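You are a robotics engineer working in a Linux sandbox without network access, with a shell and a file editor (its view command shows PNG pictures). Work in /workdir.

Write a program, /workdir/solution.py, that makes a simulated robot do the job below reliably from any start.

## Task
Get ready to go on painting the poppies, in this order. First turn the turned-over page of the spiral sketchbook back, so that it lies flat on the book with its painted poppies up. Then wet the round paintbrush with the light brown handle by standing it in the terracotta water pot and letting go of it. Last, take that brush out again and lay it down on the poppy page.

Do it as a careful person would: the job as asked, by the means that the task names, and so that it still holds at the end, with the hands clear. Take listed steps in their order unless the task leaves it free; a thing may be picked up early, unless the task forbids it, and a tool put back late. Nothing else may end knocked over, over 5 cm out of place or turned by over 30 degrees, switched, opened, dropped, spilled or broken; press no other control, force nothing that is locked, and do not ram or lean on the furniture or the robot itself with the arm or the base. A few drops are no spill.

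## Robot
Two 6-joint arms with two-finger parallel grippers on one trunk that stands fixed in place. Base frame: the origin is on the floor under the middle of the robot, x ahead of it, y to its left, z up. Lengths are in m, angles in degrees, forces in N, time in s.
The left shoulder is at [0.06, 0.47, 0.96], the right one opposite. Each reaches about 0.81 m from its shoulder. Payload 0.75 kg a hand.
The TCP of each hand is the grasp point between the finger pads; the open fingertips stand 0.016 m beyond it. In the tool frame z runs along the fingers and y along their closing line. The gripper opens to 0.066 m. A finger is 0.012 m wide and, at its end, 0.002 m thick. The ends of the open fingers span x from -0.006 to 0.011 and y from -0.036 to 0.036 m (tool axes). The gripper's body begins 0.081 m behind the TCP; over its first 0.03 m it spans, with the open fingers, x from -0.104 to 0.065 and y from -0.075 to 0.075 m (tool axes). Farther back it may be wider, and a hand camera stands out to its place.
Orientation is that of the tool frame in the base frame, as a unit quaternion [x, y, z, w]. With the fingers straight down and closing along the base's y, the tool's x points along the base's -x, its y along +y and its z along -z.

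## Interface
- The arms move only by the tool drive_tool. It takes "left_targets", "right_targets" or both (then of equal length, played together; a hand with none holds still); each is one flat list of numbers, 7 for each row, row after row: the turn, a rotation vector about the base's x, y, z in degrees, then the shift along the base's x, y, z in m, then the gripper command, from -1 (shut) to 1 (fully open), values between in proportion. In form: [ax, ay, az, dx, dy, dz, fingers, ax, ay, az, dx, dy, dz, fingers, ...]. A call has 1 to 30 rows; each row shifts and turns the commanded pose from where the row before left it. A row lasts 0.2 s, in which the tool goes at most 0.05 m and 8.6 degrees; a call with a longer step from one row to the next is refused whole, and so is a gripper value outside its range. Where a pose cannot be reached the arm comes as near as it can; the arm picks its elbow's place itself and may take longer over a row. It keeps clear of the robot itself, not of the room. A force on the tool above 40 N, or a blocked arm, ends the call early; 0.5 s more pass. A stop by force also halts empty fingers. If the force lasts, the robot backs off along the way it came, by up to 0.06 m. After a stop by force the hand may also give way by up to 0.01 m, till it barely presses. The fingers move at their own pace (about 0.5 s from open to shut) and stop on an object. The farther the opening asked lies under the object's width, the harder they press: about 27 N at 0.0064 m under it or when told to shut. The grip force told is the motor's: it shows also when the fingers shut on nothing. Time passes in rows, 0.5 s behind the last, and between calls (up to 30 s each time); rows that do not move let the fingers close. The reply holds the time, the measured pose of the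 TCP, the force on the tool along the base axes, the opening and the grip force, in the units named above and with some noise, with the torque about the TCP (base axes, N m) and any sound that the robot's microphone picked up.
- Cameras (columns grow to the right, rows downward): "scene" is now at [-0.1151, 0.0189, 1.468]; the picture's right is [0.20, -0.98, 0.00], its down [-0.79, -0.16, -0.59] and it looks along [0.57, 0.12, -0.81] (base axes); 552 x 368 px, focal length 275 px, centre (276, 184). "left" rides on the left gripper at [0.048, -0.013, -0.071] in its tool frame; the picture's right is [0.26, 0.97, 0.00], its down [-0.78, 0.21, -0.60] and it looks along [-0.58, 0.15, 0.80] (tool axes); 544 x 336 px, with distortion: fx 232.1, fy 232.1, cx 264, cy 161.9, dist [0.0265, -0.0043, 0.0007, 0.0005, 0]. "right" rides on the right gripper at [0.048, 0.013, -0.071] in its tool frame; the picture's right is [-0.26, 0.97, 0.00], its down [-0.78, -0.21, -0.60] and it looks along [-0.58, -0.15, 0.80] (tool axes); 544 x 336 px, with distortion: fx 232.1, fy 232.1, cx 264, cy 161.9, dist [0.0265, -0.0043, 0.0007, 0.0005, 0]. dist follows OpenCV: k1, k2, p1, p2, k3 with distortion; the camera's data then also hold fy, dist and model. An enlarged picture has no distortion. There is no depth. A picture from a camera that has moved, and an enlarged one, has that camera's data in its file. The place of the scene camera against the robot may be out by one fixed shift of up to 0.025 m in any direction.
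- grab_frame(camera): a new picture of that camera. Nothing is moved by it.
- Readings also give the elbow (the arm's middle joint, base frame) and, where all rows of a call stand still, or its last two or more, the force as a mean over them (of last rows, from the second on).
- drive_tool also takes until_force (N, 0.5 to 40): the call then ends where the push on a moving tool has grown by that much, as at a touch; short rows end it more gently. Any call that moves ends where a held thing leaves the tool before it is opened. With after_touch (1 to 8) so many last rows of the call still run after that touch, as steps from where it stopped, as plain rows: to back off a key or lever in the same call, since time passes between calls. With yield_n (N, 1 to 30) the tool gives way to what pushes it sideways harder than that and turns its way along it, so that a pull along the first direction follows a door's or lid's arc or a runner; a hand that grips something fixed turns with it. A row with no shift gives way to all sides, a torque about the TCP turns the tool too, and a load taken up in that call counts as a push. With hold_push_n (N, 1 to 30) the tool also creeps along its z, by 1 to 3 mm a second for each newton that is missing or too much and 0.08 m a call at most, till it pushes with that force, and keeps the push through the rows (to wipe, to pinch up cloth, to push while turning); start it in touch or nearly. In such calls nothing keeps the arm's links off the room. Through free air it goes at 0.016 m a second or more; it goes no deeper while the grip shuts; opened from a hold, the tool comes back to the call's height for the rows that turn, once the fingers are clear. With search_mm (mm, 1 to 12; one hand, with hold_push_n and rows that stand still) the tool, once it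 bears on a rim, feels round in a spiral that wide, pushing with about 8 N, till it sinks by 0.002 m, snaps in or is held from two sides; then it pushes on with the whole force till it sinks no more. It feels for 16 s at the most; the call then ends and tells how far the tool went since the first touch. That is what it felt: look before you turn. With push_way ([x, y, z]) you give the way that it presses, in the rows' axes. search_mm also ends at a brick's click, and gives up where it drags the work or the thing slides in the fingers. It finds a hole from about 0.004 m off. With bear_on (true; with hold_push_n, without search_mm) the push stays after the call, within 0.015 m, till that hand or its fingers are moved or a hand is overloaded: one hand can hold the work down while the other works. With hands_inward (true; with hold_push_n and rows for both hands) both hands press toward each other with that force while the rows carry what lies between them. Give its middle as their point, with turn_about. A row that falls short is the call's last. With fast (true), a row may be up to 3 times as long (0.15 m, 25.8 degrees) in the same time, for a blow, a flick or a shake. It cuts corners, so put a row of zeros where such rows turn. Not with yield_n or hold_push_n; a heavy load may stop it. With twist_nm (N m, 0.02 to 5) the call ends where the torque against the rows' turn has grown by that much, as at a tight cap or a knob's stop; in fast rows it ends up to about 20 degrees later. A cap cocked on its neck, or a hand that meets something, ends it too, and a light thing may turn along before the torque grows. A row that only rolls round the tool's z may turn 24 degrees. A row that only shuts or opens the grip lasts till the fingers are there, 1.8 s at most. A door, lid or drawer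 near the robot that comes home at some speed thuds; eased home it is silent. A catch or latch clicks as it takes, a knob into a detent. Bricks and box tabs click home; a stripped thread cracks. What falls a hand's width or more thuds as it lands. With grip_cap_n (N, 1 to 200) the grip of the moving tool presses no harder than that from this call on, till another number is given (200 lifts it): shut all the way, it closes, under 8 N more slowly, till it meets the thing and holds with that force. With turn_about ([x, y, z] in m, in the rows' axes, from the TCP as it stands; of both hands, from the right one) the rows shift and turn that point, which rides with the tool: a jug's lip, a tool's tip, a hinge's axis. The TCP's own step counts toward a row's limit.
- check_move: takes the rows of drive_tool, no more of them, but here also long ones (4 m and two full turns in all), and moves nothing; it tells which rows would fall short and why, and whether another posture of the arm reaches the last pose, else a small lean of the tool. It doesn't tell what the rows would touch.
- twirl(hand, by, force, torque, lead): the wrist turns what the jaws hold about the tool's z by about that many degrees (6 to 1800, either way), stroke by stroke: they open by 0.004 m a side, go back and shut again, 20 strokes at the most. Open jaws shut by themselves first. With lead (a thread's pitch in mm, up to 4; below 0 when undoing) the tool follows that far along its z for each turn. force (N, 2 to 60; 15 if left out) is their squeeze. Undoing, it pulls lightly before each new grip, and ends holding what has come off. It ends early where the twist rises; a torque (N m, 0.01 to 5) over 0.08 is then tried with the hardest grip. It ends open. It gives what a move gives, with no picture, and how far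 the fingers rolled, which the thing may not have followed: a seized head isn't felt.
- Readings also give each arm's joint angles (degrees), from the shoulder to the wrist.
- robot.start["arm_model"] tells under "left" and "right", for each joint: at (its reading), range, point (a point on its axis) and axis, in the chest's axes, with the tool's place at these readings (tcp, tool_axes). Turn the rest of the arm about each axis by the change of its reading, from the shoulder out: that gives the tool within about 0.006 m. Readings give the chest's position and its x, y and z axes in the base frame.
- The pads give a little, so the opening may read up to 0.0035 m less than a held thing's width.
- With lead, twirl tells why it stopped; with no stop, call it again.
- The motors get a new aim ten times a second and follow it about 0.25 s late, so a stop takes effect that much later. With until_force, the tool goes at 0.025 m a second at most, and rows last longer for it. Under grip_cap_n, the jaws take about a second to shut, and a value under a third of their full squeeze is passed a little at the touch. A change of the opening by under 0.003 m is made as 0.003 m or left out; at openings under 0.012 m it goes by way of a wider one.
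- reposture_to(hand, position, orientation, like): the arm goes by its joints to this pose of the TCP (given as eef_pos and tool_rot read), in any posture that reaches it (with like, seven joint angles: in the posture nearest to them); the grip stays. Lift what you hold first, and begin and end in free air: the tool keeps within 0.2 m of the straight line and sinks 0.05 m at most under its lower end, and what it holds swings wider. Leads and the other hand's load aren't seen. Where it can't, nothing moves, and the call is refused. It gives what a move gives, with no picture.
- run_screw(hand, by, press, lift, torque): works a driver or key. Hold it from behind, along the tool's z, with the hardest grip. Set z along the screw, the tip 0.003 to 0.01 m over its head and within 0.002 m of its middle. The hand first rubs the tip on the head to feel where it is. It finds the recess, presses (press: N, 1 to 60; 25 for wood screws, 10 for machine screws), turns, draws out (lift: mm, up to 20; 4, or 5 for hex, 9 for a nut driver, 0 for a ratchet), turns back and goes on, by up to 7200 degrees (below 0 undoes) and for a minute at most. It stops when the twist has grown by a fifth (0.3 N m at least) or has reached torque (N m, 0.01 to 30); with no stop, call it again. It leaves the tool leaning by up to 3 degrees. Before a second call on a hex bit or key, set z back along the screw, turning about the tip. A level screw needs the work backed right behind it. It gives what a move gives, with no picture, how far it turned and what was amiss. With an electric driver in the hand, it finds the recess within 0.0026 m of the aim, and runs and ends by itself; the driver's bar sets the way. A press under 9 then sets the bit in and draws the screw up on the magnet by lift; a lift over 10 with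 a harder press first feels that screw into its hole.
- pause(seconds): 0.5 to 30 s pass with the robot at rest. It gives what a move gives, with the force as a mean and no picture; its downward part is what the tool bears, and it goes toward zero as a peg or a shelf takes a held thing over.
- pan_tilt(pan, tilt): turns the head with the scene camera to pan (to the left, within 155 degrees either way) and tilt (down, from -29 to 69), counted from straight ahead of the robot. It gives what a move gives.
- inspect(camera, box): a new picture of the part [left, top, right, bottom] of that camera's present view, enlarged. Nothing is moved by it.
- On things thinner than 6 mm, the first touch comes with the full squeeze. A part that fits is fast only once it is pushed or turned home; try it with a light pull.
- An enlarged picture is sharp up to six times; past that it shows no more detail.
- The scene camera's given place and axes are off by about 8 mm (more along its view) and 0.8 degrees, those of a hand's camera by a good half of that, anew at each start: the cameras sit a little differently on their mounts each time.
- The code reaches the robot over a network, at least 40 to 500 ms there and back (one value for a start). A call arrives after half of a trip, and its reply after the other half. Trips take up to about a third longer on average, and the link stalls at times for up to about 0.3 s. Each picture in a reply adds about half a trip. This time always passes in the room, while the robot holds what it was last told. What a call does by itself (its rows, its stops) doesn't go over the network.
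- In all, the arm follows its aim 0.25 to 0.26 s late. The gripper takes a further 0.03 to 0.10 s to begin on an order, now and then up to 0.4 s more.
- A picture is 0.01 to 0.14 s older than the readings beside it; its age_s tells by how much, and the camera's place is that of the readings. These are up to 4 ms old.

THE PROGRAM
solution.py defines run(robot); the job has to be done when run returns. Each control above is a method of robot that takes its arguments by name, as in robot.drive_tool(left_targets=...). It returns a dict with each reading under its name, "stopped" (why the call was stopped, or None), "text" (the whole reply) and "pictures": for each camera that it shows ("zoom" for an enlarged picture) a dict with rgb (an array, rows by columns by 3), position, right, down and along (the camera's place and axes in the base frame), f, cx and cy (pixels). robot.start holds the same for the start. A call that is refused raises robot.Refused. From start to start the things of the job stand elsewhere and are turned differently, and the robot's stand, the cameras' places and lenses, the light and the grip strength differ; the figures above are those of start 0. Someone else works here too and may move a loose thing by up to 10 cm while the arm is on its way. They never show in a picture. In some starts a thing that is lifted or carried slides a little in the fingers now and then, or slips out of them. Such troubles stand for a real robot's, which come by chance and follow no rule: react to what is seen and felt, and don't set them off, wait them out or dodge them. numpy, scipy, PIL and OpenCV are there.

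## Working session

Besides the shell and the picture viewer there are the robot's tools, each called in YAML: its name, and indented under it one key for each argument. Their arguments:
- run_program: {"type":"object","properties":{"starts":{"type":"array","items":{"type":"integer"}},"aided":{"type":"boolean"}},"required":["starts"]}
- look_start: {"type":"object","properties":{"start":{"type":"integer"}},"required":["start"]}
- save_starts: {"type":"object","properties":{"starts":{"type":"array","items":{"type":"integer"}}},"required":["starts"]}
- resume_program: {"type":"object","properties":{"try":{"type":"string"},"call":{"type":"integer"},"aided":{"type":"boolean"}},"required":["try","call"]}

Start 0 reads:
clock: 0.0
left_eef_pos: [0.2825, 0.067, 1.0725]
left_tool_rot: [0.001, 1.0, 0.006, -0.003]
left_ft_force: [1.3, -0.2, -0.3]
left_moment: [0.03, 0.01, 0.02]
left_width: 0.0659
left_grip_force: 0.1
left_joint angles: [61.1, 22.3, 0.0, 56.7, 0.0, 101.9, 61.0]
left_elbow: [0.142, 0.322, 1.215]
right_eef_pos: [0.2856, -0.2089, 1.121]
right_tool_rot: [-0.002, 1.0, -0.003, -0.003]
right_ft_force: [0.5, -0.2, -0.5]
right_moment: [0.0, -0.02, -0.05]
right_width: 0.0659
right_grip_force: 0.1
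right_joint angles: [49.1, -1.3, 0.0, 79.8, 0.1, 102.0, 48.9]
right_elbow: [0.095, -0.4299, 1.2609]
chest position: [-0.0, 0.0002, 0.9599]
chest axes: [[1.0, 0.0, 0.0], [0.0, 1.0, 0.0], [0.0, 0.0, 1.0]]
head pan, tilt: [11.7, 54.1]
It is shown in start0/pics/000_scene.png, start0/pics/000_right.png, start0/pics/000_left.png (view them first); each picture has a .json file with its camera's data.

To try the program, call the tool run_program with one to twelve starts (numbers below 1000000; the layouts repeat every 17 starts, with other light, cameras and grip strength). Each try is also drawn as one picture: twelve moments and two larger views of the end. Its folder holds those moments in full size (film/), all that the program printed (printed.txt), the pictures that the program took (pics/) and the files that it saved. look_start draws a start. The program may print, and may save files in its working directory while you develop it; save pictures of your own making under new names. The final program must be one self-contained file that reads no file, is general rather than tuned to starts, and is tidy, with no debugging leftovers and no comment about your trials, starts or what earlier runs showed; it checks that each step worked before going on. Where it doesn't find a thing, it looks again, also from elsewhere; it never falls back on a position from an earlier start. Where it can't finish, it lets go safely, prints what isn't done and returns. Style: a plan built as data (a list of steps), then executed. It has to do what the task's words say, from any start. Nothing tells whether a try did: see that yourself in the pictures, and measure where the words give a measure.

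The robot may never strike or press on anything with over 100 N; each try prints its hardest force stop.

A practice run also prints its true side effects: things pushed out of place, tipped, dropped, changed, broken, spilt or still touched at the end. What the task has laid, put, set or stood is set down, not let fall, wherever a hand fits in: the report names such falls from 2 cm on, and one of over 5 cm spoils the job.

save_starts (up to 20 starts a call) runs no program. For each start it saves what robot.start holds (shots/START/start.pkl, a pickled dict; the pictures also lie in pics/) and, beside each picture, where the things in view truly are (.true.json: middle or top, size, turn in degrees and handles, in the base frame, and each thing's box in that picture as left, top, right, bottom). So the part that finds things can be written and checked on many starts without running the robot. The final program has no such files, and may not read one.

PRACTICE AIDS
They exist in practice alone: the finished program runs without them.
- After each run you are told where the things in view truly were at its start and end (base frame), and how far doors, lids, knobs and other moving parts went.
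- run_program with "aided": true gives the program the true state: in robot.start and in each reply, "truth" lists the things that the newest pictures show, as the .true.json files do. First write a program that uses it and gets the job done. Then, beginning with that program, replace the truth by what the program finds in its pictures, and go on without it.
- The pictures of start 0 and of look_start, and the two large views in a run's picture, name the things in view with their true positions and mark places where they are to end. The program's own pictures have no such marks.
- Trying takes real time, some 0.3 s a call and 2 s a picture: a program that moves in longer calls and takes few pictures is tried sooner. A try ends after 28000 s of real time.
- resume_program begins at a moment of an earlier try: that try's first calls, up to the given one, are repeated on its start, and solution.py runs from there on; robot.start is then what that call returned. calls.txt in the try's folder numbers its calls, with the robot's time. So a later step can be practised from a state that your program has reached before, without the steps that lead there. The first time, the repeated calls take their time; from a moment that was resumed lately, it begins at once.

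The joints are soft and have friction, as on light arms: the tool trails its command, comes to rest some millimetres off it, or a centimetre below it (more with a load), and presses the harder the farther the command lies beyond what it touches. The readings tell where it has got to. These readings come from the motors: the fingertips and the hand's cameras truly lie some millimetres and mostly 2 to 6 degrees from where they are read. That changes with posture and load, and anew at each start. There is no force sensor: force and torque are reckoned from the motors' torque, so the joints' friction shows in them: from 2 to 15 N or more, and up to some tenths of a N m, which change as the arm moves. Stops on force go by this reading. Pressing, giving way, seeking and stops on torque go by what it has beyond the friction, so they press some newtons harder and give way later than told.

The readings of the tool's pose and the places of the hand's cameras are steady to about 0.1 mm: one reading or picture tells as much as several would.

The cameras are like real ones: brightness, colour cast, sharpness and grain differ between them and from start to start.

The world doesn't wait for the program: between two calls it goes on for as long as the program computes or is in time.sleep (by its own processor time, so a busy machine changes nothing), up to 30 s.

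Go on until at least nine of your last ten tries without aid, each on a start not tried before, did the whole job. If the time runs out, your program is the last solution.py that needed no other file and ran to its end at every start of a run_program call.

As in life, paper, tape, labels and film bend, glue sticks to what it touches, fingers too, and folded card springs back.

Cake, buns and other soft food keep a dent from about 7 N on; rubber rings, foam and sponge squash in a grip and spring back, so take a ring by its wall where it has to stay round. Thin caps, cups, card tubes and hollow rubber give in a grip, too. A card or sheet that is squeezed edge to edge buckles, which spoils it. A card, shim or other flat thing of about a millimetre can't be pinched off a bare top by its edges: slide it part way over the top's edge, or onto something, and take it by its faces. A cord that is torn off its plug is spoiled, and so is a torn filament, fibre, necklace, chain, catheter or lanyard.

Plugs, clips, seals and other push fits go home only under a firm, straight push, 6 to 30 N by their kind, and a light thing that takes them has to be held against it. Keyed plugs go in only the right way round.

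```bash
cd /workdir; ls -laR . | head -50; for f in start0/pics/*.json; do echo $f; cat $f; echo; done; nproc; free -g; python3 -c "import sys; print(sys.version)"; pip list 2>/dev/null
```

```text
.:
total 16
drwxr-xr-x  4 agent agent 4096 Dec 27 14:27 .
drwxr-xr-x 22 root  root  4096 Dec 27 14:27 ..
drwxr-xr-x  2 agent agent 4096 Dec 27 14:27 pics
drwxr-xr-x  3 agent agent 4096 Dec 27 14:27 start0

./pics:
total 8
drwxr-xr-x 2 agent agent 4096 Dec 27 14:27 .
drwxr-xr-x 4 agent agent 4096 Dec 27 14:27 ..

./start0:
total 12
drwxr-xr-x 3 agent agent 4096 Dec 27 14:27 .
drwxr-xr-x 4 agent agent 4096 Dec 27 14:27 ..
drwxr-xr-x 2 agent agent 4096 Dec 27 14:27 pics

./start0/pics:
total 792
drwxr-xr-x 2 agent agent   4096 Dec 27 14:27 .
drwxr-xr-x 3 agent agent   4096 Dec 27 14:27 ..
-rw-r--r-- 1 agent agent    274 Jan  1  1970 000_left.json
-rw-r--r-- 1 agent agent 272630 Jan  1  1970 000_left.png
-rw-r--r-- 1 agent agent    276 Jan  1  1970 000_right.json
-rw-r--r-- 1 agent agent 236568 Jan  1  1970 000_right.png
-rw-r--r-- 1 agent agent    197 Jan  1  1970 000_scene.json
-rw-r--r-- 1 agent agent 278222 Jan  1  1970 000_scene.png
start0/pics/000_left.json
{"position": [0.2361, 0.0539, 1.1428], "right": [-0.2555, 0.9668, 0.0152], "down": [0.78, 0.1968, 0.5939], "along": [0.5711, 0.1635, -0.8044], "f": 232.1, "cx": 264.0, "cy": 161.9, "fy": 232.1, "dist": [0.0265, -0.0043, 0.0007, 0.0005, 0], "model": "radial", "age_s": 0.035}
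start0/pics/000_right.json
{"position": [0.2374, -0.1965, 1.192], "right": [0.2513, 0.9679, -0.0066], "down": [0.781, -0.1987, 0.5921], "along": [0.5718, -0.154, -0.8059], "f": 232.1, "cx": 264.0, "cy": 161.9, "fy": 232.1, "dist": [0.0265, -0.0043, 0.0007, 0.0005, 0], "model": "radial", "age_s": 0.039}
start0/pics/000_scene.json
{"position": [-0.1151, 0.0189, 1.468], "right": [0.2019, -0.9794, 0.0], "down": [-0.7935, -0.1636, -0.5862], "along": [0.5741, 0.1184, -0.8102], "f": 275.1, "cx": 276.0, "cy": 184.0, "age_s": 0.05}
2
               total        used        free      shared  buff/cache   available
Mem:               3           0           3           0           0           3
Swap:              0           0           0
3.13.15 (main, Aug  5 2026, 12:25:43) [GCC 15.3.0]
```

View /workdir/start0/pics/000_scene.png

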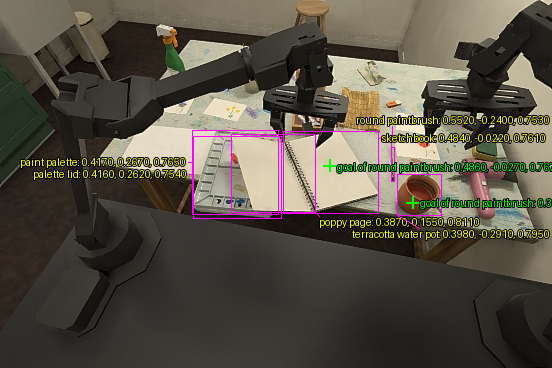

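View /workdir/start0/pics/000_left.png

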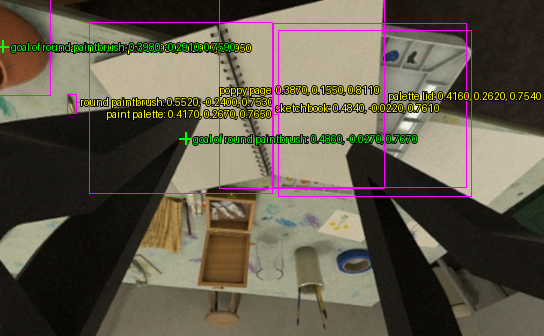

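View /workdir/start0/pics/000_right.png

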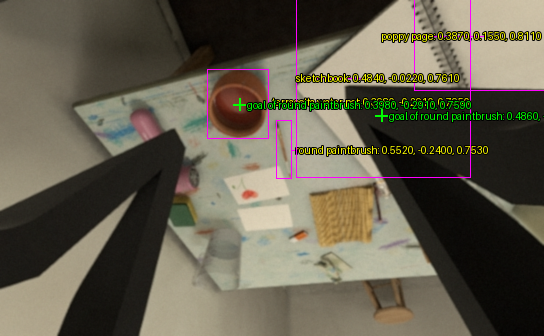

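save_starts:
  starts: [0,1,2,3,4,5,6,7,8,9,10,11,12,13,14,15,16]

```text
shots/0: start.pkl, pics/000_scene.true.json, pics/000_right.true.json, pics/000_left.true.json
shots/1: start.pkl, pics/000_scene.true.json, pics/000_right.true.json, pics/000_left.true.json
shots/2: start.pkl, pics/000_scene.true.json, pics/000_right.true.json, pics/000_left.true.json
shots/3: start.pkl, pics/000_scene.true.json, pics/000_right.true.json, pics/000_left.true.json
shots/4: start.pkl, pics/000_scene.true.json, pics/000_right.true.json, pics/000_left.true.json
shots/5: start.pkl, pics/000_scene.true.json, pics/000_right.true.json, pics/000_left.true.json
shots/6: start.pkl, pics/000_scene.true.json, pics/000_right.true.json, pics/000_left.true.json
shots/7: start.pkl, pics/000_scene.true.json, pics/000_right.true.json, pics/000_left.true.json
shots/8: start.pkl, pics/000_scene.true.json, pics/000_right.true.json, pics/000_left.true.json
shots/9: start.pkl, pics/000_scene.true.json, pics/000_right.true.json, pics/000_left.true.json
shots/10: start.pkl, pics/000_scene.true.json, pics/000_right.true.json, pics/000_left.true.json
shots/11: start.pkl, pics/000_scene.true.json, pics/000_right.true.json, pics/000_left.true.json
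shots/12: start.pkl, pics/000_scene.true.json, pics/000_right.true.json, pics/000_left.true.json
shots/13: start.pkl, pics/000_scene.true.json, pics/000_right.true.json, pics/000_left.true.json
shots/14: start.pkl, pics/000_scene.true.json, pics/000_right.true.json, pics/000_left.true.json
shots/15: start.pkl, pics/000_scene.true.json, pics/000_right.true.json, pics/000_left.true.json
shots/16: start.pkl, pics/000_scene.true.json, pics/000_right.true.json, pics/000_left.true.json
```

```bash
cd /workdir; ls -R shots | head -40; ls pics; python3 -c "
import numpy, scipy, PIL, cv2
print(numpy.__version__, scipy.__version__, PIL.__version__, cv2.__version__)"; python3 -c "import matplotlib; print(matplotlib.__version__)"
```

```text
shots:
0
1
10
11
12
13
14
15
16
2
3
4
5
6
7
8
9

shots/0:
pics
start.pkl

shots/0/pics:
000_left.json
000_left.png
000_left.true.json
000_right.json
000_right.png
000_right.true.json
000_scene.json
000_scene.png
000_scene.true.json

shots/1:
pics
start.pkl

shots/1/pics:
000_left.json
2.3.5 1.16.1 12.3.0 4.12.0Traceback (most recent call last):
  File "<string>", line 1, in <module>
    import matplotlib; print(matplotlib.__version__)
    ^^^^^^^^^^^^^^^^^
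ModuleNotFoundError: No module named 'matplotlib'
```

```bash
cd /workdir; cat shots/0/pics/000_scene.true.json; echo; cat shots/0/pics/000_right.true.json; echo; python3 -c "
import pickle
d=pickle.load(open('shots/0/start.pkl','rb'))
for k,v in d.items():
    if k=='pictures':
        for c,p in v.items():
            print(c,{a:(b if a!='rgb' else b.shape) for a,b in p.items()})
    else: print(k,repr(v))
"
```

```text
{"time_s": 0.0, "things": [{"name": "poppy page", "centre": [0.387, 0.155, 0.811], "handles": [[0.258, 0.183, 0.856]], "moves": "turns", "axis": [-0.88, -0.48, 0.0], "pivot": [0.436, 0.066, 0.761], "now": 152.0, "shut_open": [0.0, 160.0], "box": [231, 134, 315, 212]}, {"name": "round paintbrush", "centre": [0.552, -0.24, 0.753], "size": [0.007, 0.007, 0.164], "yaw": -90.0, "tilt": 90, "foot_top_z": [0.75, 0.757], "box": [391, 147, 394, 181]}, {"name": "terracotta water pot", "centre": [0.398, -0.291, 0.795], "size": [0.102, 0.099, 0.089], "yaw": -100.0, "tilt": 0, "foot_top_z": [0.75, 0.839], "box": [397, 174, 441, 215]}, {"name": "sketchbook", "centre": [0.484, -0.022, 0.761], "size": [0.223, 0.298, 0.023], "yaw": -61.0, "tilt": 0, "foot_top_z": [0.75, 0.773], "box": [283, 131, 378, 213]}, {"name": "palette lid", "centre": [0.416, 0.262, 0.754], "size": [0.247, 0.34, 0.009], "yaw": -84.0, "tilt": 0, "foot_top_z": [0.75, 0.759], "box": [193, 136, 281, 218]}, {"name": "paint palette", "centre": [0.417, 0.267, 0.765], "size": [0.234, 0.327, 0.013], "yaw": -84.0, "tilt": 0, "foot_top_z": [0.759, 0.772], "box": [192, 130, 278, 214]}]}
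{"time_s": 0.0, "things": [{"name": "poppy page", "centre": [0.387, 0.155, 0.811], "handles": [[0.258, 0.183, 0.856]], "moves": "turns", "axis": [-0.88, -0.48, 0.0], "pivot": [0.436, 0.066, 0.761], "now": 152.0, "shut_open": [0.0, 160.0], "box": [414, -17, 558, 90]}, {"name": "round paintbrush", "centre": [0.552, -0.24, 0.753], "size": [0.007, 0.007, 0.164], "yaw": -90.0, "tilt": 90, "foot_top_z": [0.75, 0.757], "box": [276, 120, 291, 178]}, {"name": "terracotta water pot", "centre": [0.398, -0.291, 0.795], "size": [0.102, 0.099, 0.089], "yaw": -100.0, "tilt": 0, "foot_top_z": [0.75, 0.839], "box": [207, 69, 268, 138]}, {"name": "sketchbook", "centre": [0.484, -0.022, 0.761], "size": [0.223, 0.298, 0.023], "yaw": -61.0, "tilt": 0, "foot_top_z": [0.75, 0.773], "box": [296, -16, 470, 177]}, {"name": "palette lid", "centre": [0.416, 0.262, 0.754], "size": [0.247, 0.34, 0.009], "yaw": -84.0, "tilt": 0, "foot_top_z": [0.75, 0.759]}, {"name": "paint palette", "centre": [0.417, 0.267, 0.765], "size": [0.234, 0.327, 0.013], "yaw": -84.0, "tilt": 0, "foot_top_z": [0.759, 0.772]}]}
stopped None
text 'clock: 0.0\nleft_eef_pos: [0.2825, 0.067, 1.0725]\nleft_tool_rot: [0.001, 1.0, 0.006, -0.003]\nleft_ft_force: [1.3, -0.2, -0.3]\nleft_moment: [0.03, 0.01, 0.02]\nleft_width: 0.0659\nleft_grip_force: 0.1\nleft_joint angles: [61.1, 22.3, 0.0, 56.7, 0.0, 101.9, 61.0]\nleft_elbow: [0.142, 0.322, 1.215]\nright_eef_pos: [0.2856, -0.2089, 1.121]\nright_tool_rot: [-0.002, 1.0, -0.003, -0.003]\nright_ft_force: [0.5, -0.2, -0.5]\nright_moment: [0.0, -0.02, -0.05]\nright_width: 0.0659\nright_grip_force: 0.1\nright_joint angles: [49.1, -1.3, 0.0, 79.8, 0.1, 102.0, 48.9]\nright_elbow: [0.095, -0.4299, 1.2609]\nchest position: [-0.0, 0.0002, 0.9599]\nchest axes: [[1.0, 0.0, 0.0], [0.0, 1.0, 0.0], [0.0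, 0.0, 1.0]]\nhead pan, tilt: [11.7, 54.1]'
clock 0.0
left_eef_pos [0.2825, 0.067, 1.0725]
left_tool_rot [0.001, 1.0, 0.006, -0.003]
left_ft_force [1.3, -0.2, -0.3]
left_moment [0.03, 0.01, 0.02]
left_width 0.0659
left_grip_force 0.1
left_joint angles [61.1, 22.3, 0.0, 56.7, 0.0, 101.9, 61.0]
left_elbow [0.142, 0.322, 1.215]
right_eef_pos [0.2856, -0.2089, 1.121]
right_tool_rot [-0.002, 1.0, -0.003, -0.003]
right_ft_force [0.5, -0.2, -0.5]
right_moment [0.0, -0.02, -0.05]
right_width 0.0659
right_grip_force 0.1
right_joint angles [49.1, -1.3, 0.0, 79.8, 0.1, 102.0, 48.9]
right_elbow [0.095, -0.4299, 1.2609]
chest position [-0.0, 0.0002, 0.9599]
chest axes [[1.0, 0.0, 0.0], [0.0, 1.0, 0.0], [0.0, 0.0, 1.0]]
head pan, tilt [11.7, 54.1]
scene {'position': array([-0.1151,  0.0189,  1.468 ]), 'right': array([ 0.2019, -0.9794,  0.    ]), 'down': array([-0.7935, -0.1636, -0.5862]), 'along': array([ 0.5741,  0.1184, -0.8102]), 'f': 275.1, 'cx': 276.0, 'cy': 184.0, 'age_s': 0.05, 'rgb': (368, 552, 3)}
right {'position': array([ 0.2374, -0.1965,  1.192 ]), 'right': array([ 0.2513,  0.9679, -0.0066]), 'down': array([ 0.781 , -0.1987,  0.5921]), 'along': array([ 0.5718, -0.154 , -0.8059]), 'f': 232.1, 'cx': 264.0, 'cy': 161.9, 'fy': 232.1, 'dist': array([ 0.0265, -0.0043,  0.0007,  0.0005,  0.    ]), 'model': 'radial', 'age_s': 0.039, 'rgb': (336, 544, 3)}
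left {'position': array([0.2361, 0.0539, 1.1428]), 'right': array([-0.2555,  0.9668,  0.0152]), 'down': array([0.78  , 0.1968, 0.5939]), 'along': array([ 0.5711,  0.1635, -0.8044]), 'f': 232.1, 'cx': 264.0, 'cy': 161.9, 'fy': 232.1, 'dist': array([ 0.0265, -0.0043,  0.0007,  0.0005,  0.    ]), 'model': 'radial', 'age_s': 0.035, 'rgb': (336, 544, 3)}
arm_model {'left': {'at': [61.1, 22.27, 0.0, 56.72, 0.03, 101.85, 60.96], 'range': [[-175.0, 175.0], [-104.0, 70.0], [0.0, 0.0], [2.0, 178.0], [-175.0, 175.0], [-105.0, 126.0], [-175.0, 175.0]], 'point': [[0.06, 0.47, -0.048], [0.06, 0.47, 0.0], [0.06, 0.47, 0.0], [0.1416, 0.3222, 0.255], [0.2364, 0.1503, 0.2932], [0.2839, 0.0644, 0.3123], [0.2831, 0.0657, 0.2076]], 'axis': [[0.0, 0.0, -1.0], [0.8755, 0.4832, 0.0], [0.0, 0.0, 0.0], [0.8755, 0.4832, 0.0], [-0.4743, 0.8594, -0.1909], [0.8755, 0.4831, -0.0005], [0.0076, -0.0128, 0.9999]], 'slides': [False, False, False, False, False, False, False], 'tcp': [0.2824, 0.0669, 0.1126], 'tool_axes': [[-1.0, 0.0018, 0.0068], [0.0019, 0.9999, 0.0127], [-0.0068, 0.0128, -0.9999]]}, 'right': {'at': [49.13, -1.27, 0.0, 79.85, 0.12, 101.97, 48.92], 'range': [[-175.0, 175.0], [-104.0, 70.0], [0.0, 0.0], [2.0, 178.0], [-175.0, 175.0], [-105.0, 126.0], [-175.0, 175.0]], 'point': [[0.06, -0.47, -0.0481], [0.06, -0.47, 0.0], [0.06, -0.47, 0.0], [0.0946, -0.43, 0.3012], [0.2229, -0.2818, 0.3408], [0.287, -0.2076, 0.3606], [0.2862, -0.2082, 0.2559]], 'axis': [[0.0, 0.0, 1.0], [-0.7562, 0.6543, 0.0], [0.0, 0.0, 0.0], [-0.7562, 0.6543, 0.0], [0.6414, 0.7412, 0.198], [-0.7565, 0.654, 0.0021], [-0.0078, -0.0059, -1.0]], 'slides': [False, False, False, False, False, False, False], 'tcp': [0.2855, -0.2088, 0.1609], 'tool_axes': [[-1.0, -0.0033, 0.0071], [-0.0033, 1.0, -0.0058], [-0.007, -0.0059, -1.0]]}}
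```

```bash
cd /workdir; mkdir -p view; cat > mont.py <<'E'
import sys, cv2, numpy as np
def mont(files, out, cols=3, scale=1.0, crop=None, labels=None):
    ims=[]
    for i,f in enumerate(files):
        im=cv2.imread(f) if isinstance(f,str) else f
        if crop: im=im[crop[1]:crop[3],crop[0]:crop[2]]
        im=cv2.resize(im,None,fx=scale,fy=scale,interpolation=cv2.INTER_CUBIC)
        lab=labels[i] if labels else (f[-28:] if isinstance(f,str) else str(i))
        cv2.putText(im,lab,(4,14),cv2.FONT_HERSHEY_SIMPLEX,0.45,(0,255,255),1)
        ims.append(im)
    h=max(i.shape[0] for i in ims); w=max(i.shape[1] for i in ims)
    rows=(len(ims)+cols-1)//cols
    M=np.zeros((rows*h,cols*w,3),np.uint8)
    for i,im in enumerate(ims):
        r,c=divmod(i,cols); M[r*h:r*h+im.shape[0],c*w:c*w+im.shape[1]]=im
    cv2.imwrite(out,M)
if __name__=='__main__':
    mont(sys.argv[4:],sys.argv[1],int(sys.argv[2]),float(sys.argv[3]))
E
python3 mont.py view/s0.png 3 1.0 $(for i in 0 1 2 3 4 5 6 7 8; do echo shots/$i/pics/000_scene.png; done)
python3 mont.py view/s1.png 3 1.0 $(for i in 9 10 11 12 13 14 15 16; do echo shots/$i/pics/000_scene.png; done)
```

```text
(no output)
```

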